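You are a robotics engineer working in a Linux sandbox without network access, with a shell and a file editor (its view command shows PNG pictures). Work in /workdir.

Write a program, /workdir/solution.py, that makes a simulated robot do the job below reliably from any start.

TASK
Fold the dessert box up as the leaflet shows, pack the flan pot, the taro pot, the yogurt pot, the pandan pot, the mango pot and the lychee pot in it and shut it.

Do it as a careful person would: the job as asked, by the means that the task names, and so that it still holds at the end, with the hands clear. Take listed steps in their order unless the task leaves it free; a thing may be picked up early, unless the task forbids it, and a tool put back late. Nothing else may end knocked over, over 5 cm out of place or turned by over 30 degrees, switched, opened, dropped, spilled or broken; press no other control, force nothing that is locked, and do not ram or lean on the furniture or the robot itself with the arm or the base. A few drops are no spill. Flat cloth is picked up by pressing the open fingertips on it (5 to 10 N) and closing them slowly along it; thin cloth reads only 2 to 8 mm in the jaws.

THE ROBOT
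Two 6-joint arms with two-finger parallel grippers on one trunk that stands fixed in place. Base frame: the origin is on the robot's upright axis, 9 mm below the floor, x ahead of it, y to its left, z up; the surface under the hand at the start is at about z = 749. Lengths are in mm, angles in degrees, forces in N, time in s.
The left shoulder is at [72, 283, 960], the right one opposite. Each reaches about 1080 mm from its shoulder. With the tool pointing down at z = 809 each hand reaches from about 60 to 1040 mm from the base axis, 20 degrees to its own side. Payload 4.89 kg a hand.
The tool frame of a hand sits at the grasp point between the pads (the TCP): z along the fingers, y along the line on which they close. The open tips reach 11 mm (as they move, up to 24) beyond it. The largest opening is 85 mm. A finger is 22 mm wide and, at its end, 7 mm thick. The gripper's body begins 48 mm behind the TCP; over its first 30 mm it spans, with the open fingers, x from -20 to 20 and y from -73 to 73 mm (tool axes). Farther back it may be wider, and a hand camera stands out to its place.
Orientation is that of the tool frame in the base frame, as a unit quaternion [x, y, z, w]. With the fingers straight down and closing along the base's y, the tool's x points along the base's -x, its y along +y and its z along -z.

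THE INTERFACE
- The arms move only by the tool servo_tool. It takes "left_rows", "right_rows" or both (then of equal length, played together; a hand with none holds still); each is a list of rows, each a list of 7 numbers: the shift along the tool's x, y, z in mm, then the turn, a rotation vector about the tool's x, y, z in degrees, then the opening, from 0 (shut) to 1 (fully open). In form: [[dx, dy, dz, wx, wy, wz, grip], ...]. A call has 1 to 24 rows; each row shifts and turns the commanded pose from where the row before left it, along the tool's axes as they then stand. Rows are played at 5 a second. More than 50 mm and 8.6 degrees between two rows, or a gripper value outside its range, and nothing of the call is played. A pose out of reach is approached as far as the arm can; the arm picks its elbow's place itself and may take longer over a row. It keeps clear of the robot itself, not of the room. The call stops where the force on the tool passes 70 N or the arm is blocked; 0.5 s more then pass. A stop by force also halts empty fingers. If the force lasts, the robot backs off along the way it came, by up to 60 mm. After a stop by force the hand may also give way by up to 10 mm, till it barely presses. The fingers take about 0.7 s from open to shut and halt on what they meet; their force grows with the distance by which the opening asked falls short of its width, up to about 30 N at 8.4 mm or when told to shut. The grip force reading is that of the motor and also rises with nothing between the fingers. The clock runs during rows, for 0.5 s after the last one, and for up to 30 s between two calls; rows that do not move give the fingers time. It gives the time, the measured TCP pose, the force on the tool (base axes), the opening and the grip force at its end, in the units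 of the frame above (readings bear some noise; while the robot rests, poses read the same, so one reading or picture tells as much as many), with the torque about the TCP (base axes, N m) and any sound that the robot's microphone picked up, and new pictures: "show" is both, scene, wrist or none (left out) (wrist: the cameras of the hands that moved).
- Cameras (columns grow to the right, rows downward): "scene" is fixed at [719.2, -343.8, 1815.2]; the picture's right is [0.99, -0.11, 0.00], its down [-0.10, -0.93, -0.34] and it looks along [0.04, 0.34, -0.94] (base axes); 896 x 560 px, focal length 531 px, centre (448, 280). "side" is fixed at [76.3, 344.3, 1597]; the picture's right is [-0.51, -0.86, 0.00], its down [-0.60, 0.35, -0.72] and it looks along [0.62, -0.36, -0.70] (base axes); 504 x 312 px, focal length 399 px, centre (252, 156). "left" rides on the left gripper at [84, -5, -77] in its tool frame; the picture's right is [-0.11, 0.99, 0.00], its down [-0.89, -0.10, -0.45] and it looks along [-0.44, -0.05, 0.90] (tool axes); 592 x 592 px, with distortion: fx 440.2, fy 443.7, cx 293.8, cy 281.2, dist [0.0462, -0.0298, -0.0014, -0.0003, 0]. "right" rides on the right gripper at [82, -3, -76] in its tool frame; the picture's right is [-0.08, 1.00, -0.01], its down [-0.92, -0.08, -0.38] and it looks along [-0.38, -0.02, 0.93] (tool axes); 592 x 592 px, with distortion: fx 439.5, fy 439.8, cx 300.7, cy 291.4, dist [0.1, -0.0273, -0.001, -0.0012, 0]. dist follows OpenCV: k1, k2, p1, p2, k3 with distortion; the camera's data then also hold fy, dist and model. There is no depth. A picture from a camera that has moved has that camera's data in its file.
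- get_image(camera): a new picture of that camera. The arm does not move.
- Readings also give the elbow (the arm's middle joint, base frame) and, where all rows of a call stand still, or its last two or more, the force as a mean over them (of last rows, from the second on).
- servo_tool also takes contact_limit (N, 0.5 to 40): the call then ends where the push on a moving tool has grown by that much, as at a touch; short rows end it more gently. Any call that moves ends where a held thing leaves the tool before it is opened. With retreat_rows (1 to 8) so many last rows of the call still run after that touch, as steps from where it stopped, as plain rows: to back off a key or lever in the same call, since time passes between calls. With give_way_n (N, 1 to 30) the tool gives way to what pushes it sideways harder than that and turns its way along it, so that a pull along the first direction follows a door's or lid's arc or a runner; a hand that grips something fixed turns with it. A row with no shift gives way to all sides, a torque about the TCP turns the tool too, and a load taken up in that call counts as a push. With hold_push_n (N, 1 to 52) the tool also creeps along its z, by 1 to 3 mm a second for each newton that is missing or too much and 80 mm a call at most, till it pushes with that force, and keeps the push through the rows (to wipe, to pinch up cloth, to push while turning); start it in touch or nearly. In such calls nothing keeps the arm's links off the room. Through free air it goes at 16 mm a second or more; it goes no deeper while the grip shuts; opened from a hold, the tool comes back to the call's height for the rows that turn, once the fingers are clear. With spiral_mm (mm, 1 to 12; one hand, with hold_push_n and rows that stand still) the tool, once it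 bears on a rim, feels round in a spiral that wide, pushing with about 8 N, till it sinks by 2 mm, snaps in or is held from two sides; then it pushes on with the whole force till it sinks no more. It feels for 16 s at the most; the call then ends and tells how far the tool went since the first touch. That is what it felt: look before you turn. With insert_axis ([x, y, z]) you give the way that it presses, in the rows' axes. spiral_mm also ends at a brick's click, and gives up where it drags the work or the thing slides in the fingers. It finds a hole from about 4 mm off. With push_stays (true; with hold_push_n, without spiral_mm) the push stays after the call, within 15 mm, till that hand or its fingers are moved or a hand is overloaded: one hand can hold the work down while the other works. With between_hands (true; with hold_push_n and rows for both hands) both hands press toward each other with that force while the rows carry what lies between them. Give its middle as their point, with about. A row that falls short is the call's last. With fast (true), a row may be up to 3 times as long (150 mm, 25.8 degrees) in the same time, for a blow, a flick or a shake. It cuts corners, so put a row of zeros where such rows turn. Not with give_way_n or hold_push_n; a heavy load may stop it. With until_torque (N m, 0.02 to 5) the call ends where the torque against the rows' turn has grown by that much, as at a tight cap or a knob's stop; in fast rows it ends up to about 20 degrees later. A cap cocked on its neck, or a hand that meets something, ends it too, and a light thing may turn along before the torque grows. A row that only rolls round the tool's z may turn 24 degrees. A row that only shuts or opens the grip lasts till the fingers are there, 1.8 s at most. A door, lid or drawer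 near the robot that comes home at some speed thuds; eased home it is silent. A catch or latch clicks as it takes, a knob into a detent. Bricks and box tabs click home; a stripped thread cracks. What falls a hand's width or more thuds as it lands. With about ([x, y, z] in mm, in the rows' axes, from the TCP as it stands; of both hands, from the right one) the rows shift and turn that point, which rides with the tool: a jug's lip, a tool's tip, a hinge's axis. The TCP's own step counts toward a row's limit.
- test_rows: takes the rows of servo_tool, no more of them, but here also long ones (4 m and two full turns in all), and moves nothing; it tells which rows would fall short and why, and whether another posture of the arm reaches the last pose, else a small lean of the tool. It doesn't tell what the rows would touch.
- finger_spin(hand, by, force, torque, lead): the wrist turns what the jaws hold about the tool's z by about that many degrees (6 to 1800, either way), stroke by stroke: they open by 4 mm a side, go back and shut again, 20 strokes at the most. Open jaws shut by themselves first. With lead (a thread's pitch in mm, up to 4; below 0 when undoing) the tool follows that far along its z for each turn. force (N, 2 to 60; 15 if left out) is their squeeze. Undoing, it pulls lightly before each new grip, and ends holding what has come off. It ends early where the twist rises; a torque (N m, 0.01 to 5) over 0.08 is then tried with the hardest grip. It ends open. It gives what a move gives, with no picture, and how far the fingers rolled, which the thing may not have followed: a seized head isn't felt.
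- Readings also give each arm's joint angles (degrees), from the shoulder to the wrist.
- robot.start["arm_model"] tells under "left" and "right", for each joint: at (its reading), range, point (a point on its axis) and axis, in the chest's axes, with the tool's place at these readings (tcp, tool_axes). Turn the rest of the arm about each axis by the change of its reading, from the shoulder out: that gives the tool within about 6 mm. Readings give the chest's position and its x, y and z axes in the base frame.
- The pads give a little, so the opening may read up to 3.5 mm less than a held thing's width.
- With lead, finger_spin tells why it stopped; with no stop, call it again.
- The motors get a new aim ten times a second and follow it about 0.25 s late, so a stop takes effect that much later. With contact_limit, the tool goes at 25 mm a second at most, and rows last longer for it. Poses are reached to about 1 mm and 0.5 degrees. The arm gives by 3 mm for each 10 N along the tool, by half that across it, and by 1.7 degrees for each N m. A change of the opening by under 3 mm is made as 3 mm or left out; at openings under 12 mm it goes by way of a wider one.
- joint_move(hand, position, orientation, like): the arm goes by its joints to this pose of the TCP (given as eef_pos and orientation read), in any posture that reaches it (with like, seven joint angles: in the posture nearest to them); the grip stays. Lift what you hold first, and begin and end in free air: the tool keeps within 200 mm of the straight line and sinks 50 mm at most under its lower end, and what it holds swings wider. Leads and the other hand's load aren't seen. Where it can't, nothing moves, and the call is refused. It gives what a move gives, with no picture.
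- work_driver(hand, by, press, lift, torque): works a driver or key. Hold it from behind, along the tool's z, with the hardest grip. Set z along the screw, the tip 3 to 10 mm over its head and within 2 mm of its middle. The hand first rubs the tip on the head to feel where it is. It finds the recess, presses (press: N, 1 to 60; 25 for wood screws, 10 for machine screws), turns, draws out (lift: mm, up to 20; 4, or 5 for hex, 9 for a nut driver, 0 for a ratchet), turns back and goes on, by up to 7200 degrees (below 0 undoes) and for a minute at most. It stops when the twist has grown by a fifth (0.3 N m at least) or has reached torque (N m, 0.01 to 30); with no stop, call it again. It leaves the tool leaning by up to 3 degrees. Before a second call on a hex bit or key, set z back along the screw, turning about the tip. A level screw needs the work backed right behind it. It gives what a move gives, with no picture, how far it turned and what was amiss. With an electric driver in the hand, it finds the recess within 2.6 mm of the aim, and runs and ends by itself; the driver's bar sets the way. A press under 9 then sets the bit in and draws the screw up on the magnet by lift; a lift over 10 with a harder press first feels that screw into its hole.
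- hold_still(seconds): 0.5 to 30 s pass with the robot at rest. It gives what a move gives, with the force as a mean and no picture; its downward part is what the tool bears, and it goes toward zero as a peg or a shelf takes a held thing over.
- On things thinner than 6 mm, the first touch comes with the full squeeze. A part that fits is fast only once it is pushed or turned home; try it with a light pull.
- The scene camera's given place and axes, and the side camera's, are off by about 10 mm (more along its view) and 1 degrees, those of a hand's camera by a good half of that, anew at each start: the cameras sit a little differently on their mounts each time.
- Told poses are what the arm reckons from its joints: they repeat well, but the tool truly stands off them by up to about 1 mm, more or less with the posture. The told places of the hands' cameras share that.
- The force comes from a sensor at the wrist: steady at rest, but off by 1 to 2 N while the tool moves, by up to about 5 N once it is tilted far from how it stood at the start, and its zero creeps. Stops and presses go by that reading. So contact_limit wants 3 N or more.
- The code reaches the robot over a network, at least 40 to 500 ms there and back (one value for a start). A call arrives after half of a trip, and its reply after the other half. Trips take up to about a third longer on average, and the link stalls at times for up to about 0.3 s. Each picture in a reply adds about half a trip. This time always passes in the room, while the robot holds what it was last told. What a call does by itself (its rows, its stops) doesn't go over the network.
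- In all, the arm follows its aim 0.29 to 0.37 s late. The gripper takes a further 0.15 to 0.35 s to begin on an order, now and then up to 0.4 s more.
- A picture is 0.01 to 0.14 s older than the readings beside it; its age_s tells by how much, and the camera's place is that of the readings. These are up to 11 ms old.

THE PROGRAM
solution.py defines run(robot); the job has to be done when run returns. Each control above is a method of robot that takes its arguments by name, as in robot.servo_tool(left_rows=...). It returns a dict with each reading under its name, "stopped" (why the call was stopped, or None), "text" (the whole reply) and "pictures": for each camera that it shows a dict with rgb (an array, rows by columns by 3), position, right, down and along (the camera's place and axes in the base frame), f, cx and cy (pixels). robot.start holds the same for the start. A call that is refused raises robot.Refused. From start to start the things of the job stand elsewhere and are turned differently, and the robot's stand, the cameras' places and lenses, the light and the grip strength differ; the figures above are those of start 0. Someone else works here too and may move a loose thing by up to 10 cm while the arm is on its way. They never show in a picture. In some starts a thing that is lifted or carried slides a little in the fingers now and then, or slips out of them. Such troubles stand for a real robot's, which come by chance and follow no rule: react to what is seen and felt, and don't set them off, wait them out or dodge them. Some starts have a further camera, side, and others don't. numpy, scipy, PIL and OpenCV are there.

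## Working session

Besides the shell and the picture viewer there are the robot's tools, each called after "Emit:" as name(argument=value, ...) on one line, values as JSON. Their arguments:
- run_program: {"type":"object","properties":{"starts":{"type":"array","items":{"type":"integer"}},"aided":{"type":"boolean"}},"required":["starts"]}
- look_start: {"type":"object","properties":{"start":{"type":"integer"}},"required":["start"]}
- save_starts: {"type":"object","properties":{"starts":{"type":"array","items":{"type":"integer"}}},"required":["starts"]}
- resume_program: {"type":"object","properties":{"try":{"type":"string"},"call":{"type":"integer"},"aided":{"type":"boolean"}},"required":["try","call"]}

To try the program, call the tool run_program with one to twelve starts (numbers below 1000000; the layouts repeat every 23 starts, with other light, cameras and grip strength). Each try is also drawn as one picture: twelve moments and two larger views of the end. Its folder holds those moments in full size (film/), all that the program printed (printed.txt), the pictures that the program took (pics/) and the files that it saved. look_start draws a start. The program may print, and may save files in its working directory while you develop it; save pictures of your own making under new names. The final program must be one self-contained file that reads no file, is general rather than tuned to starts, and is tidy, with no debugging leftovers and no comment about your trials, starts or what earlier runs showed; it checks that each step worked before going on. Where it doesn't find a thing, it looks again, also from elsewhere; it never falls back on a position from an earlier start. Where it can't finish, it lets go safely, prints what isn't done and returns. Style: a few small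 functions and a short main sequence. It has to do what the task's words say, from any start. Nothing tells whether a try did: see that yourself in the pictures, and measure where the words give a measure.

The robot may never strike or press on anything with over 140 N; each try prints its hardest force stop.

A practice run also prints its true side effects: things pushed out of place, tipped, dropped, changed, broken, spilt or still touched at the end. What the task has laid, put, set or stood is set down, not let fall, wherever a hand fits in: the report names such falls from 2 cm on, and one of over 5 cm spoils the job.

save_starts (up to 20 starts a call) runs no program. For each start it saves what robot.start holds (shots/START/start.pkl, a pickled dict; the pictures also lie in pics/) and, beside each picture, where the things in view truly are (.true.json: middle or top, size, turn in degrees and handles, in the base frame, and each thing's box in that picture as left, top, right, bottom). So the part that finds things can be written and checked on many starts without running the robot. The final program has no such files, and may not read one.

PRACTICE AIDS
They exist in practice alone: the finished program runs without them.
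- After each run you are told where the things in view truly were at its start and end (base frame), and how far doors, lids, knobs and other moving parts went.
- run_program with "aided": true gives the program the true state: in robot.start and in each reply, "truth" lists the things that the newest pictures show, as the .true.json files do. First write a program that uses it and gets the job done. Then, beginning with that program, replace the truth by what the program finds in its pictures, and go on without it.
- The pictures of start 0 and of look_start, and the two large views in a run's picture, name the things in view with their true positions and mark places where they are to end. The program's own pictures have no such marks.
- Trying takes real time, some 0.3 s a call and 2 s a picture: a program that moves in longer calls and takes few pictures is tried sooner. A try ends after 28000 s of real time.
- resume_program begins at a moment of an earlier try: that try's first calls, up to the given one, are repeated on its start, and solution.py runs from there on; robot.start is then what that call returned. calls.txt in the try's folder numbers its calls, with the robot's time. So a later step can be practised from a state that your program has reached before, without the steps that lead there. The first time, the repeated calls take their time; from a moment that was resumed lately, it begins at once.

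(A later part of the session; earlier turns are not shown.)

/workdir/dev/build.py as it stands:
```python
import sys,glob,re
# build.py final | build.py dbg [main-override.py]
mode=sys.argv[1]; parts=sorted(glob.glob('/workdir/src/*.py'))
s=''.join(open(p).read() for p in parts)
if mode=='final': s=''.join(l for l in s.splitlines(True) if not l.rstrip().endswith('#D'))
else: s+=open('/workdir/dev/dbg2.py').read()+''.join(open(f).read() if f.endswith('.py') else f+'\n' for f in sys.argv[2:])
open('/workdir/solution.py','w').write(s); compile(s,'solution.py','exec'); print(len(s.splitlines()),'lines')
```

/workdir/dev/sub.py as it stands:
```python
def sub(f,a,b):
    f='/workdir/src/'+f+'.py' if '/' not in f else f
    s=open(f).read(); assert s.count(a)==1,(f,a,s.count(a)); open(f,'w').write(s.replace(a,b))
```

```bash
cd /workdir && cat src/c_see.py src/d_plan.py
```

```text
# ---------------------------------------------------------------- seeing

CELL, CORNER = 2.0, np.array([380.0, -900.0, 0.0])
GRID = CORNER + CELL * np.stack(np.meshgrid(range(400), range(900), 0, indexing="ij"), -1)[:, :, 0]
PATCH = GRID[:140, :140] - GRID[70, 70]


class View:
    """A hand camera's picture with the fingers masked. `mount` corrects the camera's told place and turn."""

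    def __init__(self, picture, hand, pose, mount):
        self.picture, self.hand, self.mount = picture, hand, mount
        self.rgb = picture["rgb"].astype(np.float32) + 4
        self.pose = pose  #D
        tcp, axes = tcp_of(pose)
        for side in (-1, 1):
            finger = [(x, side * y, z) for x in (-23, 23) for y, z in ((pose[6] / 2 - 5, 17), (pose[6] / 2 + 17, 17), (20, -60), (85, -60))]
            hull = cv2.convexHull(self.pixels(tcp + finger @ axes.T).astype(np.int32))
            cv2.fillConvexPoly(self.rgb, hull, (np.nan,) * 3)

    def place(self):
        axes = np.column_stack([self.picture[k] for k in ("right", "down", "along")])
        return self.picture["position"] + axes @ self.mount[:3], axes @ turn(self.mount[3:])

    def pixels(self, points):
        at, axes = self.place()
        rays, lens = (points - at) @ axes, self.picture
        x, y = np.moveaxis(rays[..., :2] / np.maximum(rays[..., 2:], 1), -1, 0)
        k1, k2, p1, p2, k3 = lens["dist"]
        r2 = np.minimum(x * x + y * y, 1.2)
        bulge = 1 + r2 * (k1 + r2 * (k2 + r2 * k3)) + 2 * (p1 * y + p2 * x).clip(-0.1, 0.1)
        return np.stack([lens["cx"] + lens["f"] * (x * bulge + p2 * r2), lens["cy"] + lens["fy"] * (y * bulge + p1 * r2)], -1)

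    def colours(self, points):
        """The colours seen at a 2D array of points, NaN where they are out of sight."""
        return cv2.remap(self.rgb, self.pixels(points).astype(np.float32), None, cv2.INTER_LINEAR,
                         borderMode=cv2.BORDER_CONSTANT, borderValue=(np.nan,) * 3)

    def rims(self, points, outward, reach, contrast=1.35):
        """How far outward of each point bright gives way to dark, NaN where it doesn't within `reach`."""
        steps = np.linspace(-reach, reach, 61)
        bright = self.colours(points[:, None] + steps[:, None] * outward[:, None]).min(-1)
        drop = -ndimage.gaussian_filter1d(bright, 2.5, order=1)
        best = np.nan_to_num(drop).argmax(1)
        rows, around = np.arange(len(best)), np.pad(bright, ((0, 0), (10, 10)), "edge")
        clear = (around[rows, best] > contrast * around[rows, best + 20]) & (abs(steps[best]) < 0.9 * reach)
        return np.where(clear & np.isfinite(bright).all(1), steps[best], np.nan)


def mosaic(layers, reduce=np.nanmedian):
    with warnings.catch_warnings():
        warnings.simplefilter("ignore")
        return reduce(list(layers), 0)


def filled(polygons):
    mask = np.zeros(GRID.shape[:2], np.uint8)
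    for polygon in polygons:
        cv2.fillPoly(mask, [((polygon - CORNER)[:, 1::-1] / CELL).round().astype(np.int32)], 1)
    return mask > 0


def distance_from(mask):
    return CELL * ndimage.distance_transform_edt(~mask)


def rim_points(box, parts):
    """Points along these parts' rims, and the outward direction at each."""
    points, outward = [], []
    for part in parts:
        corners, typical = box.outline(part), TYPICAL.outline(part)
        for a, b, length in zip(corners, corners[1:], apart(typical[:-1], typical[1:])):
            for k in np.linspace(0, 1, int(length / 8) + 1)[1:-1]:
                points.append(a + k * (b - a))
                outward.append((b[1] - a[1], a[0] - b[0], 0))
    points, outward = (np.vstack([x, x * MIRROR]) for x in (points, outward))
    return box.at(points), unit(outward) @ box.axes.T


def rim_offsets(view, box, parts, reach):
    """The silhouette of these parts as the view should show it, and how far outward it is really seen."""
    points, outward = rim_points(box, parts)
    points[np.sum((view.place()[0] - points) * outward, 1) > 0, 2] = box.origin[2]
    return points, outward, view.rims(points, outward, reach)


def rim_share(views, box, parts):
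    """The share of these parts' rims that is seen where it should be."""
    return np.any([abs(rim_offsets(view, box, parts, 8)[2]) < 2.5 for view in views], 0).mean()


def fit_box(views, box, parts, reaches, free):
    """Lays the box's outline on the rims seen. `free` says how far each of these may give: the box's
    x, y, z and yaw, its three sizes and the two cameras' mounts. Also gives the share of the rim found."""
    mounts = {view.hand: view.mount for view in views}
    first = np.hstack([box.origin, box.yaw, box.w, box.d, box.h, *mounts.values()])
    give = np.pad(free, (0, 19))[:len(first)]
    change = np.zeros(np.count_nonzero(give))

    def changed(by):
        values = first.copy()
        values[give > 0] += by * give[give > 0]
        for mount, new in zip(mounts.values(), values[7:].reshape(-1, 6)):
            mount[:] = new
        return Box(values[:3], *values[3:7])

    def misses(by):
        points, outward = rim_points(changed(by), parts)
        result = [0.3 * by]
        for view, found, rays, drop in sightings:
            at, axes = view.place()
            rays = rays @ axes.T
            seen = at + rays * ((points[found, 2] - drop - at[2]) / rays[:, 2])[:, None]
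            result.append(np.sum((seen - points[found]) * outward[found], 1))
        return np.hstack(result)

    for reach in reaches:
        sightings = []
        for view in views:
            points, outward, offsets = rim_offsets(view, box, parts, reach)
            found, (at, axes) = np.isfinite(offsets), view.place()
            drop = rim_points(box, parts)[0][:, 2] - points[:, 2]
            sightings.append((view, found, (points + offsets[:, None] * outward - at)[found] @ axes, drop[found]))
        change = least_squares(misses, change, loss="cauchy", f_scale=reach ** 2 / 30, ftol=1e-4).x
        box = changed(change)
    return box, rim_share(views, box, parts)


def spot_blank(views, level):
    """The likeliest pose of the flat blank, either way round, by a bright band inside its rim and a dark one outside."""
    grid = GRID[::2, ::2] + level * UP
    seen = mosaic(np.log(view.colours(grid).min(-1)) for view in views)
    seen, best = np.nan_to_num(seen - np.nanmedian(seen)), []
    for yaw in range(0, 360, 5):
        inside = filled([TYPICAL.placed(MIDDLE, GRID[200, 200], yaw).shape()])[20:381:2, 20:381:2]
        bands = [mask & (distance_from(~mask) < 12) for mask in (inside, ~inside)]
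        score = cv2.filter2D(seen, -1, bands[0] / bands[0].sum() - bands[1] / bands[1].sum(), borderType=cv2.BORDER_CONSTANT)
        best.append((score.max(), yaw, grid.reshape(-1, 3)[score.argmax()]))
    _, yaw, at = max(best)
    return [TYPICAL.placed(MIDDLE, at, yaw + flip) for flip in (0, 180)]


def best_fit(views, guesses, parts, free=(30, 30, 0, 10)):
    return max((fit_box(views, guess, parts, (30, 15, 8, 4), free) for guess in guesses), key=lambda fit: fit[1])


def ring_score(view, grid):
    """Near 1 where edges run all round a point of the grid, at a pot's radius and height."""
    shade = np.log(view.colours(grid + POT_HEIGHT * UP).min(-1) + 20)
    slope = sum(k * ndimage.gaussian_filter(shade, 1, order, truncate=2) for k, order in ((1, (1, 0)), (1j, (0, 1))))
    edges = np.nan_to_num(slope ** 2) / (np.nan_to_num(abs(slope)) ** 2 + 0.02 ** 2)
    offset = CELL * np.add.outer(np.arange(-16, 17), 1j * np.arange(-16, 17))
    ring = np.clip(4 - abs(abs(offset) - POT_RADIUS + 1), 0, 1)
    return fftconvolve(edges, ring / ring.sum() * np.exp(-2j * np.angle(offset)), "same").real


def peaks(score, grid, least=0.6):
    found = (score == ndimage.maximum_filter(score, 31)) & (score > least)
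    return list(grid[found][np.argsort(-score[found])])


def fit_rim(view, pot):
    """The place and the width of a pot that stands near `pot`."""
    ways, radius = heading(np.arange(0, 360, 6)), POT_RADIUS
    for reach in (7, 3):
        offsets = view.rims(pot + POT_HEIGHT * UP + radius * ways, ways, reach, 1.06)
        fit = least_squares(lambda p: np.nan_to_num(ways[:, :2] @ p[:2] + p[2] - offsets), np.zeros(3), loss="cauchy").x
        pot, radius = pot + [fit[0], fit[1], 0], radius + fit[2]
    return pot, 2 * radius


def light_blob(view, grid, free):
    """The points of the largest patch that is lighter than the free table top around it."""
    shade = np.log(view.colours(grid + POT_HEIGHT * UP) + 20)
    free, blur = free[..., None] & np.isfinite(shade), partial(ndimage.gaussian_filter, sigma=(20, 20, 0))
    light = (free & (shade - blur(np.where(free, shade, 0)) / blur(free + 1e-9) > 0.25)).any(-1)
    disc = apart(GRID[:9, :9], GRID[4, 4]) < 4.5 * CELL
    solid = ndimage.binary_fill_holes(ndimage.binary_closing(light, disc))
    patches = ndimage.label(solid & ndimage.binary_dilation(ndimage.binary_opening(solid, disc), disc))[0]
    return grid[patches == 1 + np.bincount(patches.ravel(), minlength=2)[1:].argmax()]


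def lid_side(blob):
    """For the top view of a pot on its side, the direction of its wider end. None if it looks round."""
    offsets = blob - blob.mean(0)
    _, (length, breadth, _), (across, along, _) = np.linalg.svd(offsets, full_matrices=False)
    log("blob", len(blob), breadth / length, np.mean((offsets @ along) * (offsets @ across) ** 2), bearing(along))  #D
    return along * np.sign((offsets @ along) @ (offsets @ across) ** 2) if breadth < 0.77 * length else None


class Table(Frame):
    """A frame on the table's near edge, with U into the table; where its top is free and where the pots stand."""

    def __init__(self, views, box):
        self.grid = GRID + box.origin[2] * UP
        rough = mosaic(ndimage.gaussian_gradient_magnitude(np.log(view.colours(self.grid).mean(-1) + 20), 1, truncate=2)
                       for view in views)
        blank = filled([box.shape()])
        patches = ndimage.label(ndimage.binary_opening((rough < 0.015) & ~blank, iterations=5))[0]
        bare = np.isin(patches, np.flatnonzero(np.bincount(patches[distance_from(blank) < 60]) > 400)) & (patches > 0)
        slope, ahead = near_edge(bare)
        super().__init__([ahead - 2 * CELL, 0, box.origin[2]], -np.degrees(np.arctan(slope)))
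        self.room = distance_from(cv2.morphologyEx(np.uint8(~bare & ~blank), cv2.MORPH_OPEN, np.ones((45, 45))) > 0)
        self.top = filled([GRID[bare][cv2.convexHull(np.float32(GRID[bare][:, :2]), returnPoints=False)[:, 0]]])
        self.pots, self.off_box = self.find_pots(views)[:POTS], distance_from(blank)

    def find_pots(self, views):
        return peaks(np.max([ring_score(view, self.grid) for view in views], 0) * self.top, self.grid, 0.66)

    def claim(self, i, places):
        """Takes the nearest of these places at which no other pot stands for this pot's. False if there is none."""
        free = [p for p in places if all(apart(p, pot) > POT_RADIUS for j, pot in enumerate(self.pots) if j != i)]
        self.pots[i] = min(free, key=partial(apart, self.pots[i]), default=self.pots[i])
        return bool(free)

    def under(self, point):
        return np.append(point[:2], self.origin[2])

    def clearance(self, points, but=None):
        """How far points are from the end of the free table top, from the box and from all pots but one."""
        cells = np.moveaxis((points - CORNER)[..., :2] / CELL, -1, 0)
        room = ndimage.map_coordinates(np.minimum(self.room, self.off_box), cells, order=0)
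        return np.min([room] + [apart(points, pot) - POT_RADIUS for i, pot in enumerate(self.pots) if i != but], 0)


def near_edge(bare):
    """The line x(y) on which the bare table top begins."""
    columns = np.flatnonzero(bare.any(0))
    x, y, _ = GRID[bare.argmax(0)[columns], columns].T
    lines = [np.polyfit(y[[i, j]], x[[i, j]], 1) for i in range(0, len(y), 15) for j in range(i + 60, len(y), 15)]
    near = max((abs(np.polyval(line, y) - x) < 3 for line in lines), key=np.sum, default=0)
    need(np.sum(near) > 120, "the table's edge was not found")
    return np.polyfit(y[near], x[near], 1)


def survey(arms, inward=0):
    arms.rise()
    views = []
    for x, y, lean in ((650, 615, 0), (840, 615, -9), (840, 435, -9), (840, 255, -9), (690, 255, 0)):
        views += arms.look({hand: hand_pose([x, (y - inward) * SIGN[hand], 1120], (lean, 0), -90 * SIGN[hand], FULL_GAP)
                            for hand in HANDS})
    return views


def nearer_hand(point):
    return "left" if point[1] > 0 else "right"


def touch_level(arms, box):
    hand = nearer_hand(box.origin)
    arms.rest(OTHER[hand])
    arms.travel(hand, hand_pose(box.at(28 * UP), roll=-60 * SIGN[hand]), box.origin[2] + 100)
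    need(not arms.shift(hand, -55 * UP, speed=20, contact_limit=5), "the table was not felt")
    level = arms.measured(hand)[2] - 2.3
    arms.lift(hand, 40)
    return level


def close_views(arms, box, hand):
    """The hand's own end of the blank from three sides, which shows how its camera really sits."""
    arms.rest(OTHER[hand])
    over = box.at(MIDDLE + 110 * box.facing(V, SIGN[hand] * V) + 220 * UP)
    ahead = bearing(over - arm_base(hand))
    over -= max(0, apart(over, arm_base(hand)) - 850) * heading(ahead)
    return [arms.look({hand: hand_pose(over, roll=ahead + roll * SIGN[hand], gap=FULL_GAP)})[0] for roll in (-100, 0, 100)]


def measure(arms):
    """Finds the blank and its sizes, the table and the pots."""
    for attempt in range(3):
        views = survey(arms, 55 * attempt)
        box, found = best_fit(views, spot_blank(views, 745), FLAT, (30, 30, 10, 10, 10, 10, 5))
        note(arms, "coarse", box, found)  #D
        if found < 0.5:
            continue
        box.origin[2] = touch_level(arms, box)
        first = nearer_hand(box.origin)
        close = close_views(arms, box, first) + close_views(arms, box, OTHER[first])
        box, _ = fit_box(views + close, box, FLAT, (20, 12, 7, 4), (30, 30, 0, 10, 10, 10, 5) + 2 * (4, 4, 8, 0.5, 0.5, 0.5))
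        keep(arms, views=views, close=close, box=box); note(arms, "fine", box, rim_share(close, box, FLAT), rim_share(views, box, FLAT), arms.mounts)  #D
        if min(rim_share(close, box, FLAT), rim_share(views, box, FLAT)) > 0.6:
            table = Table(views, box)
            note(arms, "table", None, table.origin, table.yaw, pot_errors(arms, table))  #D
            if len(table.pots) == POTS:
                return box, table
    raise Trouble("the blank and the six pots were not all found")


def box_views(arms, box, middle=0 * V, height=250):
    arms.rise()
    return arms.look({hand: hand_pose(box.at(middle + height * UP) + 130 * SIGN[hand] * V, roll=-90 * SIGN[hand], gap=FULL_GAP)
                      for hand in HANDS})


def locate(arms, box, parts):
    """Finds the box where it should be; failing that, from higher up and all around that place."""
    around = [box.placed(0 * U, box.at(45 * (x * U + y * V)), box.yaw + spin)
              for x in range(-2, 3) for y in range(-2, 3) for spin in (-15, 15)]
    middle, height = (MIDDLE, 330) if "lid" in parts else (0 * V, 250)
    for higher, guesses in ((0, [box]), (50, around)):
        seen, found = best_fit(box_views(arms, box, middle, height + higher), guesses, parts)
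        note(arms, "locate", seen, found, box.local(seen.origin))  #D
        if found > 0.55:
            return seen
    raise Trouble("the box was lost from sight")


# ---------------------------------------------------------------- planning

def overhang(box, table):
    """The side and the end of the blank that lie toward the table's edge, and the hand at that end."""
    side, end = (box.facing(axis, -table.axes @ U) for axis in (U, V))
    return side, end, nearer_hand(box.axes @ end @ table.axes)


class Stops:
    """Where the box lies in turn, `along` the table's edge, so that what is folded next juts out over it."""

    def __init__(self, box, table, along):
        def lying(point, depth, spin):
            return box.placed(point, table.at(depth * U + along * V), table.yaw + spin)

        side, end, _ = overhang(box, table)
        jut = box.axes @ (MIDDLE - (box.w + box.h) * side - 10 * end) @ table.axes @ U
        self.side_out = lying(MIDDLE, jut - 37, box.yaw - table.yaw)
        self.front_out = lying(0 * V, 25, -90)
        self.halfway = lying(MIDDLE, 90, 0 if box.axes @ V @ table.axes @ V > 0 else 180)
        self.lid_out = lying((box.d + box.h + box.lid - 60) * V, 0, 90)
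        self.packing = lying(box.d * V, 10, 90)

    def sweep(self, box):
        """A map of how far each place is from all that the box and the low fingers pass over."""
        legs = ((box, self.side_out, FLAT), (self.side_out, self.front_out, FLAT), (self.front_out, self.halfway, OPEN),
                (self.halfway, self.lid_out, OPEN))
        ears = self.front_out.at(np.array([U + V, U - V, -U - V, V - U]) * [box.w + 85, box.d + 55, 0])
        return distance_from(filled([ears] + [b.shape(parts) for start, goal, parts in legs for b in start.way_to(goal)]))

    def far_strain(self, hand):
        side = self.lid_out.side(hand)
        return strain(hand, self.lid_out.pose(70 * side - 7 * V, 0 * U, side))

    def strain(self):
        packing = [strain(hand, self.packing.pose(-30 * self.packing.side(hand) - 55 * V, 0 * U, V)) for hand in HANDS]
        return max(*packing, min(map(self.far_strain, HANDS)))


def pot_hands(table):
    """The hand for each pot: half of them lie toward either side."""
    middle = np.median([pot[1] for pot in table.pots])
    return [nearer_hand(pot - middle * V) for pot in table.pots]


def parking(table, sweep):
    """Free places for the pots that are in the way or hard to reach, and how cramped these are."""
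    grid, clear = table.grid[::4, ::4], sweep[::4, ::4]
    moves, cramped = [], 0
    for i, (pot, hand) in enumerate(zip(table.pots, pot_hands(table))):
        if clear.flat[apart(grid, pot).argmin()] > POT_RADIUS + 20 and apart(pot, arm_base(hand)) < 860:
            continue
        stretch = apart(grid, arm_base(hand))
        room = np.min([clear, table.clearance(grid, i), 890 - stretch, stretch - 380]
                      + [apart(grid, spot) - POT_RADIUS for _, _, spot in moves], 0)
        best = (30 * np.minimum(room, 62) - apart(grid, pot)).argmax()
        moves.append((i, hand, grid.reshape(-1, 3)[best]))
        cramped += max(0, 60 - room.flat[best])
    return moves, cramped


def plan(box, table):
    """The place along the edge that both hands reach, clear of the leaflet and with the fewest pots in the way."""
    plans = []
    for along in range(-240, 241, 15):
        stops = Stops(box, table, along)
        if stops.strain() < 1.015:
            sweep = stops.sweep(box)
            moves, cramped = parking(table, sweep)
            behind = table.room[(sweep == 0) & (table.local(table.grid)[..., 0] > 280) & ~filled([box.shape()])]
            tight = max(0, 15 - behind.min(initial=15)) + np.sqrt(np.sum(behind == 0)) + 1500 * max(0, stops.strain() - 0.99)
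            plans.append((10 * len(moves) + cramped + tight + apart(box.origin, stops.side_out.origin) / 30, along, stops, moves))
    need(plans, "the table is out of reach")
    log("plan", min(plans)[:2], [(i, hand, spot[:2]) for i, hand, spot in min(plans)[3]])  #D
    return min(plans)[2:]
```

```bash
cd /workdir && cat src/e_fold.py src/g_main.py
```

```text
# ---------------------------------------------------------------- holding and shifting the box

@contextmanager
def pressing(arms, box, hand):
    """Meanwhile the hand presses the card under its tips on the table."""
    arms.shift(hand, (box.origin[2] - 10.5 - arms.aim[hand][2]) * UP, speed=35)
    st(arms, box, "hold", hand)  #D
    need(arms.force(hand)[2] > 12 and arms.measured(hand)[2] < box.origin[2] + 8, "the box could not be held down")
    yield
    arms.lift(hand)
    arms.rest(hand)


def holding(arms, box, hand, point, away, lean=10):
    arms.rest(OTHER[hand])
    free = arms.travel(hand, box.pose(point + 30 * UP, lean * away, away, 40), box.origin[2] + 90, 40)
    need(free, "something lies where the box is to be held")
    return pressing(arms, box, hand)


def rocking(arms, box, hand, out, reach):
    """Rocks the box about the foot of its back wall until the part toward `out` lies flat, and holds that."""
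    side = box.side(hand)
    arc = [box.pose(swung(box.d * V + 25 * side, out, a, reach, -4), 12 * side, side) for a in np.linspace(66, 0, 12)]
    arms.rest(OTHER[hand])
    arms.travel(hand, arc[0], box.origin[2] + 220)
    arms.move(hand, *arc, speed=60)
    return pressing(arms, box, hand)


def grip_wall(arms, box, hand, pose, depth):
    arms.rest(OTHER[hand])
    need(arms.travel(hand, pose, box.origin[2] + 120, depth + 10) and arms.jaws(hand, 0), "a wall could not be gripped")


def release(arms, hand):
    arms.jaws(hand, 50)
    arms.lift(hand, 50)


def drag(arms, box, goal):
    hand, way = nearer_hand(box.origin), goal.origin - box.origin
    arms.rest(OTHER[hand])
    arms.travel(hand, hand_pose(box.at(20 * V + 20 * UP)), box.origin[2] + 85)
    arms.shift(hand, -22 * UP, speed=30)
    arms.shift(hand, way + 7 * unit(way), speed=80)
    arms.lift(hand)


def carry(arms, box, goal, walls=(U, -U)):
    """Slides the box to the goal by one of these side walls, with the hand and grip that strain least."""
    ways = [(hand, [b.pose(box.w * wall + 20 * V + (box.h - 32) * UP, 0 * U, camera) for b in box.way_to(goal)])
            for hand in HANDS for wall in walls for camera in (V, -V)]
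    hand, way = min(ways, key=lambda option: max(strain(option[0], pose) for pose in option[1]))
    grip_wall(arms, box, hand, shifted(way[0], 0 * U, 60), 32)
    arms.move(hand, *way, speed=90)
    st(arms, goal, "carried", hand)  #D
    release(arms, hand)


def bring(arms, box, goal, parts, shift, *how):
    for _ in range(3):
        shift(arms, box, goal, *how)
        box = locate(arms, goal, parts)
        if apart(box.origin, goal.origin) < 8 and abs(wrapped(box.yaw - goal.yaw)) < 5:
            return box
    raise Trouble("the box could not be slid to the table's edge")


# ---------------------------------------------------------------- folding

def lay_over(arms, box, hand, hinge, out, length, camera, angle, seconds, away=0 * U):
    """Folds up a panel that juts over the table's edge, holds the crease, and feels that the panel came along."""
    hinge = hinge + CARD / 2 * UP

    def at(fold, reach):
        lean = np.interp(fold, [10, 70], [40, 10 if length < 70 else 25]) * out + np.interp(fold, [20, 90], [0, 1]) * away
        return box.pose(swung(hinge, out, fold, reach, CARD / 2), lean, camera, np.interp(fold, [50, 130, 160], [60, 30, 20]), out)

    def arc(first, last):
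        return [at(fold, length - 12) for fold in np.linspace(first, last, 2 + int(abs(last - first) / 9))]

    def missing():
        pose = arms.measured(hand)
        pad = box.local(hand_pose(pose[:3], pose[3:5], *pose[5:], -box.axes @ out)[:3]) - hinge
        return angle - np.degrees(np.arctan2(pad[2], pad @ out))

    below, upright = -np.degrees(16 / length), min(angle, 100)
    arms.travel(hand, shifted(at(0, length + 20), 25 * UP), box.origin[2] + 100)
    arms.move(hand, at(below, length + 20), *arc(below, angle + 3), speed=max(55, length / 2))
    for _ in range(5):
        if angle == upright or missing() < 2 or np.linalg.norm(arms.force(hand)) > 35:
            break
        arms.shift(hand, -min(6, missing() + 2) * UP, speed=20)
    st(arms, box, f"sweep {angle - missing():.0f}", hand); ang(arms, "folded", hand)  #D
    arms.wait(seconds)
    pinch = box.pose(swung(hinge, out, upright, length - 14), (90 - upright) * out + away, camera)
    arms.move(hand, *arc(angle, upright), shifted(pinch, -10 * box.axes @ out, 23), pinch, pinch, pinch, speed=80)
    st(arms, box, "pinch", hand)  #D
    need(arms.holds(hand), "a panel slipped off the finger")
    arms.move(hand, *arc(upright, angle / 2), speed=80)
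    ang(arms, "released", hand)  #D


def fold_ear(arms, box, hand, end):
    """Swings an ear inward with shut jaws, then creases it between the jaws against its side wall."""
    side = box.side(hand)

    def at(inside, beyond, gap=0, z=box.h - 32, lean=3):
        return box.pose((box.w - inside) * side + (box.d - 3.5 + beyond) * end + z * UP, lean * side, -V, gap, -side)

    low = [at(*point, 0, 9, 15) for point in ((-70, 20), (-50, 37), (-29, 48), (-5, 52), (18, 44))]
    need(arms.travel(hand, low[0], box.origin[2] + 85, 50), "something lies beside an ear")
    arms.move(hand, *low, at(28, 28), at(30, 19), at(30, 19, 54), speed=60)
    arms.move(hand, at(27, 0, 52), at(24, -22, 50), at(15, -24, 17), speed=50)
    st(arms, box, f"ear {arms.reply[hand + '_finger_force']}", hand)  #D
    arms.move(hand, *[at(1.5, -24, 0)] * 3, speed=30)
    st(arms, box, "ear", hand)  #D
    need(arms.gap(hand) > 1.5 * CARD, "an ear did not fold in")
    arms.move(hand, at(24, -22, 50), at(27, 0, 52), at(27, 22, 52), speed=50)
    ang(arms, "released", hand)  #D


def roll_front(arms, box, hand):
    """Raises the front wall and rolls the inner wall over the ears."""
    side = box.side(hand)
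    lay_over(arms, box, hand, 40 * side - box.d * V, -V, 2 * box.h + 5, side, 90, 1)
    foot = 40 * side - box.d * V + CARD / 2 * UP
    top = foot + (box.h - 0.7) * UP

    def at(point, lean, gap=70):
        return box.pose(point, -lean * V, side, gap, V)

    arms.travel(hand, at(swung(foot, -V, 22, 2 * box.h + 35), 45), box.origin[2] + 130)
    arms.move(hand, *[at(swung(foot, -V, a, box.h + 38, 4), 45) for a in range(30, 91, 10)], speed=70)
    arms.move(hand, *[at(swung(top, -V, a, 38, 4), 45 - (a - 90) / 4.5) for a in range(105, 181, 15)], speed=40)
    st(arms, box, "over", hand); ang(arms, "over", hand)  #D
    for a, reach in ((180, 32), (200, 32), (220, 33), (230, box.h - 18), (240, box.h - 12), (250, box.h - 10)):
        tip, lean = swung(top + 7 * V, -V, a, reach, CARD / 2), (270 - a) / 4
        arms.move(hand, at(tip, lean, (tip[1] + box.d + 2) / np.cos(np.radians(lean))), speed=20)
        st(arms, box, f"down {a}", hand)  #D
        need(arms.force(hand)[2] < 25, "the inner wall jammed")


def lock_front(arms, box, hand):
    """Squeezes the double wall, rocking it so that the tabs slide to their slots, and presses them home."""
    def at(z, gap=0, lean=0, inside=3.5):
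        return box.pose(40 * box.side(hand) + (inside - box.d) * V + z * UP, -lean * V, box.side(hand), gap)

    for rock in (8, 12, 16):
        arms.move(hand, at(18), *[at(18, 0, lean, 2) for lean in (0, rock, 0, rock, 0)], speed=15)
        st(arms, box, f"squeeze {arms.reply[hand + '_finger_force']}"); ang(arms, "squeeze", hand)  #D
        need(arms.gap(hand) < 5 * CARD, "the inner wall did not go home")
        arms.jaws(hand, 30)
        arms.move(hand, at(box.h + 14, 30), at(box.h + 14), at(box.h + 12), speed=60)
        arms.move(hand, at(box.h - 10), at(box.h + 14), speed=25)
        st(arms, box, "press", hand); ang(arms, "press", hand)  #D
        if arms.clicks:
            return
        arms.jaws(hand, 30)
        arms.move(hand, at(14, 30), speed=60)
    raise Trouble("the inner wall's tabs did not click")


def fold_tray(arms, box, table, stops):
    side, end, hand = overhang(box, table)
    box = bring(arms, box, stops.side_out, FLAT, drag)
    with holding(arms, box, hand, (box.d - 24) * end - 45 * side, end, 22):
        lay_over(arms, box, OTHER[hand], box.w * side + 10 * end, side, box.h, -end, 157, 4)
    box = bring(arms, box, stops.front_out, ENDS, carry, [side])
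    hand = nearer_hand(-box.axes @ side)
    with holding(arms, box, OTHER[hand], 8 * V + 42 * side, side):
        lay_over(arms, box, hand, -box.w * side - (box.d - 17) * V, -side, box.h, -V, 157, 4)
        for end in (-V, V):
            fold_ear(arms, box, hand, end)
    with holding(arms, box, hand, 8 * V - 42 * side, -side):
        for end in (V, -V):
            fold_ear(arms, box, OTHER[hand], end)
    box = locate(arms, box, ENDS)
    with holding(arms, box, OTHER[hand], 62 * V - 14 * side, side, 17):
        roll_front(arms, box, hand)
        lock_front(arms, box, hand)
    return box


def fold_lid(arms, box, stops):
    """Creases the back wall, the wings and the flap. The flap keeps some spring, which will hold the lid shut."""
    carry(arms, box, stops.halfway)
    box = bring(arms, stops.halfway, stops.lid_out, OPEN, carry)
    far = min(HANDS, key=stops.far_strain)
    near, side, lid_end = OTHER[far], -box.side(far), (box.d + box.h + box.lid) * V
    with holding(arms, box, far, -35 * side, -side, 22):
        lay_over(arms, box, near, 50 * side + box.d * V, V, box.h + box.lid + box.flap, side, 88, 2)
        arms.shift(near, 50 * UP + 30 * box.axes @ V)
    box = locate(arms, box, TRAY)
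    for hand in (far, near):
        with rocking(arms, box, OTHER[hand], V, box.h + box.lid - 86):
            lay_over(arms, box, hand, lid_end - 35 * V + (box.w - 4) * box.side(hand), box.side(hand), box.h - 10, V, 147, 4)
            if hand == near:
                lay_over(arms, box, hand, lid_end + 40 * side, V, box.flap, side, 97, 2, 12 * side)
    with rocking(arms, box, far, -V, 75):
        pass
    return bring(arms, box, stops.packing, TRAY, carry)


# ---------------------------------------------------------------- the job

def withdraw(arms):
    for hand in HANDS:
        with suppress(Trouble, arms.robot.Refused):
            arms.jaws(hand, min(FULL_GAP, arms.gap(hand) + 10))
            arms.lift(hand, 60)
            arms.rest(hand)


def run(robot):
    robot = Spy(robot)  #D
    arms, to_do = Arms(robot), ["fold the box", "pack the pots", "shut the lid"]
    try:
        box, table = measure(arms)
        stops, moves = plan(box, table)
        park(arms, table, moves)
        keep(arms, table=table, box=box)  #D
        box = fold_tray(arms, box, table, stops)
        box = fold_lid(arms, box, stops)
        to_do.pop(0)
        box = pack(arms, box, table)
        to_do.pop(0)
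        shut(arms, box, min(HANDS, key=stops.far_strain))
    except (Trouble, robot.Refused) as trouble:
        print(f"Not done: {', '.join(to_do)} ({trouble}).")
    withdraw(arms)
```

```bash
cd /workdir && cat src/f_pack.py
```

```text
# ---------------------------------------------------------------- the pots

def pot_pose(pot, roll, lean, gap=FULL_GAP):
    """The hand astride a pot's rim, leant away from its camera's side."""
    tip = pot + (9 + lean / 35) * UP - 11 * np.tan(np.radians(lean)) * heading(roll)
    return hand_pose(tip, lean * heading(roll), roll, gap)


def sideways(hand, point):
    """The bearing toward which a hand at this point leans with ease."""
    return bearing(point - arm_base(hand)) + 115 * SIGN[hand]


def freest_roll(table, i, hand, lean, wanted):
    def cost(roll):
        fingers_and_camera = table.pots[i] + 45 * heading(roll + np.array([90, 180, 270]))
        return (1000 * max(strain(hand, pot_pose(table.pots[i], roll, lean)), 0.98) + 0.02 * abs(wrapped(roll - wanted))
                - min(table.clearance(fingers_and_camera, i).min(), 30))

    return min(range(0, 360, 5), key=cost)


def follow_pot(arms, table, i, view):
    """Updates a pot's place from this view, or else from a new survey. True if it stood where it was thought to."""
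    was, around = table.pots[i], table.pots[i] + PATCH
    if table.claim(i, peaks(ring_score(view, around), around)):
        return apart(table.pots[i], was) < 10
    need(table.claim(i, table.find_pots(survey(arms))), "a pot was lost from sight")
    return False


def take_pot(arms, table, i, hand, lean, wanted):
    """Looks at the pot from close by and grips it. Gives its width."""
    for _ in range(5):
        roll = freest_roll(table, i, hand, lean, wanted)
        astride = pot_pose(table.pots[i], roll, lean)
        back = -pointing(astride)
        arms.travel(hand, shifted(astride, 50 * back), table.origin[2] + 110)
        view, = arms.look({hand: arms.aim[hand]})
        if follow_pot(arms, table, i, view):
            table.pots[i], width = fit_rim(view, table.pots[i])
            astride = pot_pose(table.pots[i], roll, lean, width + (14 if table.clearance(table.pots[i][None], i) > 42 else 8))
            arms.move(hand, shifted(astride, 30 * back))
            if arms.move(hand, astride, speed=25, contact_limit=8) and arms.jaws(hand, width - SQUEEZE):
                note(arms, f"took {i} {hand[0]}", None, table.pots[i][:2], pot_errors(arms, table)[i], "roll", roll, "w", width, arms.gap(hand), arms.reply[hand + "_finger_force"])  #D
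                return width
            arms.jaws(hand, astride[6])
        note(arms, "pot missed", None, i, table.pots[i], arms.gap(hand))  #D
    raise Trouble("a pot could not be gripped")


def find_fallen(arms, table, i, hand):
    """Looks straight down on a pot that has slipped. Gives the way its lid faces if it lies on its side."""
    arms.rise()
    for height in (150, 20, 20):
        around, above = table.pots[i] + PATCH, pot_pose(table.pots[i], sideways(hand, table.pots[i]), 25)
        view, = arms.look({hand: shifted(above, height * UP - 95 * pointing(above))})
        blob = light_blob(view, around, table.clearance(around, i) > 4)
        keep(arms, **{f"blob{arms.robot.n}": [view, around, table.clearance(around, i) > 4]})  #D
        log("ring", ring_score(view, around).max(), len(blob))  #D
        lies = not table.claim(i, peaks(ring_score(view, around), around)) and len(blob)
        if lies:
            table.pots[i] = blob.mean(0)
    return lid_side(blob) if lies else None


def stand_up(arms, table, i, hand, width, spot):
    """Tilts a pot that lies on its side back on its base at `spot`. A hemmed-in one is first fetched out by its ends."""
    for _ in range(3):
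        lid = find_fallen(arms, table, i, hand)
        if lid is None:
            return
        free = table.clearance(table.pots[i] + 42 * np.cross(lid, [UP, -UP]), i).min() > 0
        size, spin, lean, way = (width, 0, 42, sideways(hand, spot)) if free else (width / 2, 90, 0, bearing(-lid))
        astride = min((hand_pose(table.pots[i] + 7 * free * lid + 12 * UP, roll=bearing(lid) + spin + flip, gap=size + 18)
                       for flip in (0, 180)), key=lambda pose: abs(wrist_of(hand, pose)[1]))
        need(arms.travel(hand, astride, table.origin[2] + 115, 55), "a fallen pot could not be gripped")
        arms.jaws(hand, size - SQUEEZE)
        note(arms, "LYING", None, table.pots[i], bearing(lid), free, arms.gap(hand), arms.reply[hand + "_finger_force"])  #D
        tip, roll = spot + lean * (UP / 6 - heading(way) / 2) + 11 * UP, astride[5] + way - bearing(-lid)
        arms.travel(hand, hand_pose(tip, lean * heading(way), roll, size - SQUEEZE), table.origin[2] + 55, 25)
        arms.jaws(hand, size + 18)
        arms.lift(hand, 60)
        table.pots[i] = spot


def set_down(arms, hand, down):
    """Lowers a pot. Where a finger grazes the card on the way, it edges aside and presses a little harder."""
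    for limit in (6, 12, 18):
        arms.move(hand, shifted(down, -1.5 * UP), speed=25, loaded=True, contact_limit=limit)
        note(arms, "put", None, arms.measured(hand)[:3] - down[:3], arms.force(hand), arms.gap(hand), arms.reply["stopped"])  #D
        if arms.measured(hand)[2] < down[2] + 6 or not arms.holds(hand):
            return arms.holds(hand)
        down = shifted(down, 2.5 * heading(down[5]))
        arms.shift(hand, 2.5 * heading(down[5]) + 2 * UP)
        note(arms, "RETRY put", None)  #D
    return False


def move_pot(arms, table, i, hand, lean, roll, way_for):
    """Carries a pot low along the way that `way_for` gives for its place and width. True if it stands at the end of it."""
    arms.rest(OTHER[hand])
    width = take_pot(arms, table, i, hand, lean, roll)
    start, stood, places = arms.aim[hand], table.pots[i], way_for(table.pots[i], width)
    *way, down = [shifted(start, 36 * UP)] + [pot_pose(place, roll, lean, width - SQUEEZE) for place in places]
    placed = arms.move(hand, *way, shifted(down, 28 * UP), speed=130, loaded=True) and set_down(arms, hand, down)
    if not arms.holds(hand):
        note(arms, "SLIPPED", None, arms.aim[hand], arms.gap(hand))  #D
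        table.pots[i] = table.under(arms.aim[hand])
        stand_up(arms, table, i, hand, width, stood)
        return apart(table.pots[i], places[-1]) < 7
    if placed:
        table.pots[i] = table.under(places[-1])
    else:
        note(arms, "RETRY back", None)  #D
        arms.travel(hand, start, way[-1][2], 25)
    arms.jaws(hand, width + 5)
    arms.lift(hand, 60)
    return placed


def park(arms, table, moves):
    for i, hand, spot in sorted(moves, key=lambda move: move[1]):
        lean = 35 if apart(table.pots[i], arm_base(hand)) > 880 else 0
        roll = freest_roll(table, i, hand, lean, -60 * SIGN[hand])
        roll += bearing(spot - arm_base(hand)) - bearing(table.pots[i] - arm_base(hand))
        tries = (move_pot(arms, table, i, hand, lean, roll, lambda *_: [spot + 36 * UP, spot]) for _ in range(4))
        need(any(tries), "a pot could not be moved out of the way")


def way_in(box, side, row, corner, pot, width):
    """A pot's way over a wall to its place, in two rows of three that leave room for the wings and the flap."""
    foremost = 28 + 1.5 * width - box.d
    back = max(foremost, (foremost + box.d - 17 - width / 2) / 2)
    place = (back if row > 0 else back - width - 3) * V + corner * min(width + 8, box.w - 39) * side
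    start = box.local(pot)
    if abs(start[0]) > box.w + 100:
        start[1] = 0
    rising = [start.clip([-box.w - off, -box.d - off, z], [box.w + off, -20, z]) for off, z in ((100, 36), (65, box.h + 10))]
    return box.at(np.array([*rising, place + (box.h + 10) * UP, place + CARD * UP]))


def pots_in(arms, box):
    grid = box.at(CARD * UP) + PATCH
    return peaks(np.max([ring_score(view, grid) for view in box_views(arms, box)], 0), grid, 0.52)


def pack_pot(arms, box, table, i, hand, row, corner):
    for _ in range(4):
        side, fell_in = box.side(hand), all(abs(box.local(table.pots[i])[:2]) < (box.w, box.d))
        table.off_box = distance_from(~filled([box.shape(TRAY)]) if fell_in else filled([box.shape(OPEN)]))
        roll = bearing(-box.axes @ (side + row * V if corner else V))
        if move_pot(arms, table, i, hand, 25 * corner, roll, partial(way_in, box, side, row, corner)):
            return box
        box = locate(arms, box, TRAY)
    raise Trouble("a pot could not be put in the box")


def pack(arms, box, table):
    hands = pot_hands(table)
    waiting = {hand: [i for i in range(POTS) if hands[i] == hand] for hand in HANDS}
    for hand, row, corner in (("left", -1, 0), ("right", 1, 0), ("right", 1, 1), ("right", -1, 1), ("left", -1, 1), ("left", 1, 1)):
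        box = pack_pot(arms, box, table, waiting[hand].pop(), hand, row, corner)
    log(*[f"{n[:4]}{box.local(np.array(t['centre']))}/{t['tilt']}" for n, t in arms.robot.T.items() if n.endswith("pot")])  #D
    need(len(pots_in(arms, box)) >= POTS, "not all the pots stand in the box")
    return locate(arms, box, TRAY)


# ---------------------------------------------------------------- shutting

def lifting_pose(box, camera, angle):
    """Shut jaws under the lid's end, when back wall and lid have together been folded by `angle`."""
    foot = box.d * V + CARD / 2 * UP
    hinge, reach = (foot, box.h + box.lid - 28) if angle < 90 else (foot + box.h * UP, box.lid - 0.3 * angle)
    point = swung(hinge, V, angle, reach, CARD / 2)
    return box.pose(swung(point, V, -45, np.interp(angle, [45, 135], [12, 2])), 45 * V, camera)


def forked_pose(box, camera, ajar, slack=0):
    """One finger on the lid and the other behind the back wall, so that the box can't slide away."""
    top = box.d * V + (box.h + CARD / 2) * UP
    on_lid, behind = swung(top, V, 180 - ajar, 66, CARD / 2), top + (CARD / 2 + slack) * V - 12 * UP
    across = on_lid - behind
    return box.pose((on_lid + behind) / 2, np.degrees(np.arctan2(across[2], -across[1])) * V, camera, np.linalg.norm(across))


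def guiding_pose(box, side, point):
    """Shut jaws with the rear edge of their tips on a point."""
    return box.pose(point - 11.5 * V - 2 * UP, 15 * side - 10 * V, side - 4 * V)


def close_lid(arms, box, front):
    """The hand at the front holds the box and then tucks the flap in, while the other brings the lid down."""
    back, side = OTHER[front], box.side(front)
    corner = (box.w - 30) * side - (box.d - 3.5) * V + (box.h - 12) * UP
    grip_wall(arms, box, front, box.pose(corner, 40 * side, side, 36), 21)
    arms.travel(back, shifted(lifting_pose(box, -side, 20), 45 * box.axes @ V), box.origin[2] + 200)
    arms.move(back, *[lifting_pose(box, -side, a) for a in np.linspace(20, 125, 12)], speed=90)
    st(arms, box, "110"); ang(arms, "110")  #D
    arms.jaws(front, 30)
    arms.shift(front, -33 * pointing(arms.aim[front]), speed=60)
    arms.shift(front, 100 * box.axes @ side)
    arms.move(back, *[lifting_pose(box, -side, a) for a in (133, 140)], speed=60)
    ang(arms, "140")  #D
    arms.move(back, forked_pose(box, -side, 38, 10), speed=50)
    arms.move(back, forked_pose(box, -side, 34), forked_pose(box, -side, 29), speed=30)
    st(arms, box, "fork", back); ang(arms, "fork")  #D
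    hinge = swung(box.d * V + (box.h + CARD / 2) * UP, -V, 29, box.lid)
    arc = [guiding_pose(box, side, swung(hinge, V, a, box.flap - 12, CARD / 2)) for a in range(170, 255, 12)]
    arms.travel(front, arc[0], box.origin[2] + 170)
    arms.move(front, *arc, speed=30)
    st(arms, box, "guide"); ang(arms, "guide", "scene", front)  #D
    ajar = np.degrees((box.flap - 6) / box.lid)
    arms.move_both({front: [guiding_pose(box, side, (17 - box.d) * V + (box.h + 7) * UP)], back: [forked_pose(box, -side, ajar)]}, 15)
    arms.move(back, forked_pose(box, -side, ajar - 4), speed=15)
    st(arms, box, "in"); ang(arms, "in", "scene", front)  #D
    arms.shift(front, -30 * box.axes @ V, speed=40)
    arms.move(back, *[forked_pose(box, -side, ajar) for ajar in (8, 3, 0, -2)], speed=15)
    st(arms, box, "close", back); ang(arms, "close", "scene", front)  #D
    arms.wait(3)
    arms.shift(back, box.axes @ (15 * UP + 8 * V), speed=40)
    ang(arms, "let go", "scene", front)  #D


def is_shut(arms, box, hand):
    """A lid that is down hides the pots but, seen low from behind, not the top of the front wall."""
    if pots_in(arms, box):
        return False
    arms.rest(OTHER[hand])
    view, = arms.look({hand: box.pose((box.d + 90) * V + 170 * UP, 15 * V, V, FULL_GAP)})
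    keep(arms, shut=[view], shutbox=box); note(arms, "shut", None, rim_offsets(view, box, ["front top"], 15)[2])  #D
    return np.mean(abs(rim_offsets(view, box, ["front top"], 15)[2]) < 7) > 0.5


def shut(arms, box, hand):
    for _ in range(2):
        close_lid(arms, box, hand)
        box = locate(arms, box, TRAY)
        if is_shut(arms, box, hand):
            return
        note(arms, "RETRY shut", None)  #D
    raise Trouble("the lid did not stay down")
```

```bash
cd /workdir && python3 - <<'E'
exec(open('dev/sub.py').read())
sub('e_fold','box.h - 10, V, 147, 4)','box.h - 10, V, 154, 4)')
E
python3 dev/build.py final && cp solution.py tmp/before_wrap.py && awk 'length>120{print FILENAME": "FNR": "length": "$0}' solution.py; diff <(cat tmp/solution_051.py) solution.py
```

```text
1107 lines
solution.py: 182: 122:     return apart(wrist, arm_base(hand)) + 0.02 * pose[3:5] @ pose[3:5], wrapped(pose[5] - bearing(wrist - arm_base(hand)))
solution.py: 231: 123:         paths = {hand: ndimage.zoom(path, (count / len(path), 1), order=1, mode="nearest") for hand, path in paths.items()}
solution.py: 244: 130:                 return bool(slid) and not loaded and (not idle or self.move_both(idle)) and self.move_both(rest, speed, **options)
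solution.py: 303: 140:             finger = [(x, side * y, z) for x in (-23, 23) for y, z in ((pose[6] / 2 - 5, 17), (pose[6] / 2 + 17, 17), (20, -60), (85, -60))]
solution.py: 318: 126:         return np.stack([lens["cx"] + lens["f"] * (x * bulge + p2 * r2), lens["cy"] + lens["fy"] * (y * bulge + p1 * r2)], -1)
solution.py: 416: 121:     """The likeliest pose of the flat blank, either way round, by a bright band inside its rim and a dark one outside."""
solution.py: 423: 125:         score = cv2.filter2D(seen, -1, bands[0] / bands[0].sum() - bands[1] / bands[1].sum(), borderType=cv2.BORDER_CONSTANT)
solution.py: 550: 123:     return [arms.look({hand: hand_pose(over, roll=ahead + roll * SIGN[hand], gap=FULL_GAP)})[0] for roll in (-100, 0, 100)]
solution.py: 563: 125:         box, _ = fit_box(views + close, box, FLAT, (20, 12, 7, 4), (30, 30, 0, 10, 10, 10, 5) + 2 * (4, 4, 8, 0.5, 0.5, 0.5))
solution.py: 573: 127:     return arms.look({hand: hand_pose(box.at(middle + height * UP) + 130 * SIGN[hand] * V, roll=-90 * SIGN[hand], gap=FULL_GAP)
solution.py: 617: 122:         return distance_from(filled([ears] + [b.shape(parts) for start, goal, parts in legs for b in start.way_to(goal)]))
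solution.py: 659: 125:             tight = max(0, 15 - behind.min(initial=15)) + np.sqrt(np.sum(behind == 0)) + 1500 * max(0, stops.strain() - 0.99)
solution.py: 660: 130:             plans.append((10 * len(moves) + cramped + tight + apart(box.origin, stops.side_out.origin) / 30, along, stops, moves))
solution.py: 739: 122:         lean = np.interp(fold, [10, 70], [40, 10 if length < 70 else 25]) * out + np.interp(fold, [20, 90], [0, 1]) * away
solution.py: 740: 131:         return box.pose(swung(hinge, out, fold, reach, CARD / 2), lean, camera, np.interp(fold, [50, 130, 160], [60, 30, 20]), out)
solution.py: 850: 125:             lay_over(arms, box, hand, lid_end - 35 * V + (box.w - 4) * box.side(hand), box.side(hand), box.h - 10, V, 154, 4)
solution.py: 899: 126:             astride = pot_pose(table.pots[i], roll, lean, width + (14 if table.clearance(table.pots[i][None], i) > 42 else 8))
solution.py: 921: 121:     """Tilts a pot that lies on its side back on its base at `spot`. A hemmed-in one is first fetched out by its ends."""
solution.py: 928: 122:         astride = min((hand_pose(table.pots[i] + 7 * free * lid + 12 * UP, roll=bearing(lid) + spin + flip, gap=size + 18)
solution.py: 951: 123:     """Carries a pot low along the way that `way_for` gives for its place and width. True if it stands at the end of it."""
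solution.py: 987: 125:     rising = [start.clip([-box.w - off, -box.d - off, z], [box.w + off, -20, z]) for off, z in ((100, 36), (65, box.h + 10))]
solution.py: 1010: 132:     for hand, row, corner in (("left", -1, 0), ("right", 1, 0), ("right", 1, 1), ("right", -1, 1), ("left", -1, 1), ("left", 1, 1)):
solution.py: 1031: 125:     return box.pose((on_lid + behind) / 2, np.degrees(np.arctan2(across[2], -across[1])) * V, camera, np.linalg.norm(across))
solution.py: 1057: 134:     arms.move_both({front: [guiding_pose(box, side, (17 - box.d) * V + (box.h + 7) * UP)], back: [forked_pose(box, -side, ajar)]}, 15)
850c850
<             lay_over(arms, box, hand, lid_end - 35 * V + (box.w - 4) * box.side(hand), box.side(hand), box.h - 10, V, 162, 4)
---
>             lay_over(arms, box, hand, lid_end - 35 * V + (box.w - 4) * box.side(hand), box.side(hand), box.h - 10, V, 154, 4)
1060c1060
<     arms.move(back, *[forked_pose(box, -side, ajar) for ajar in (8, 3, 0, -4)], speed=15)
---
>     arms.move(back, *[forked_pose(box, -side, ajar) for ajar in (8, 3, 0, -2)], speed=15)
```

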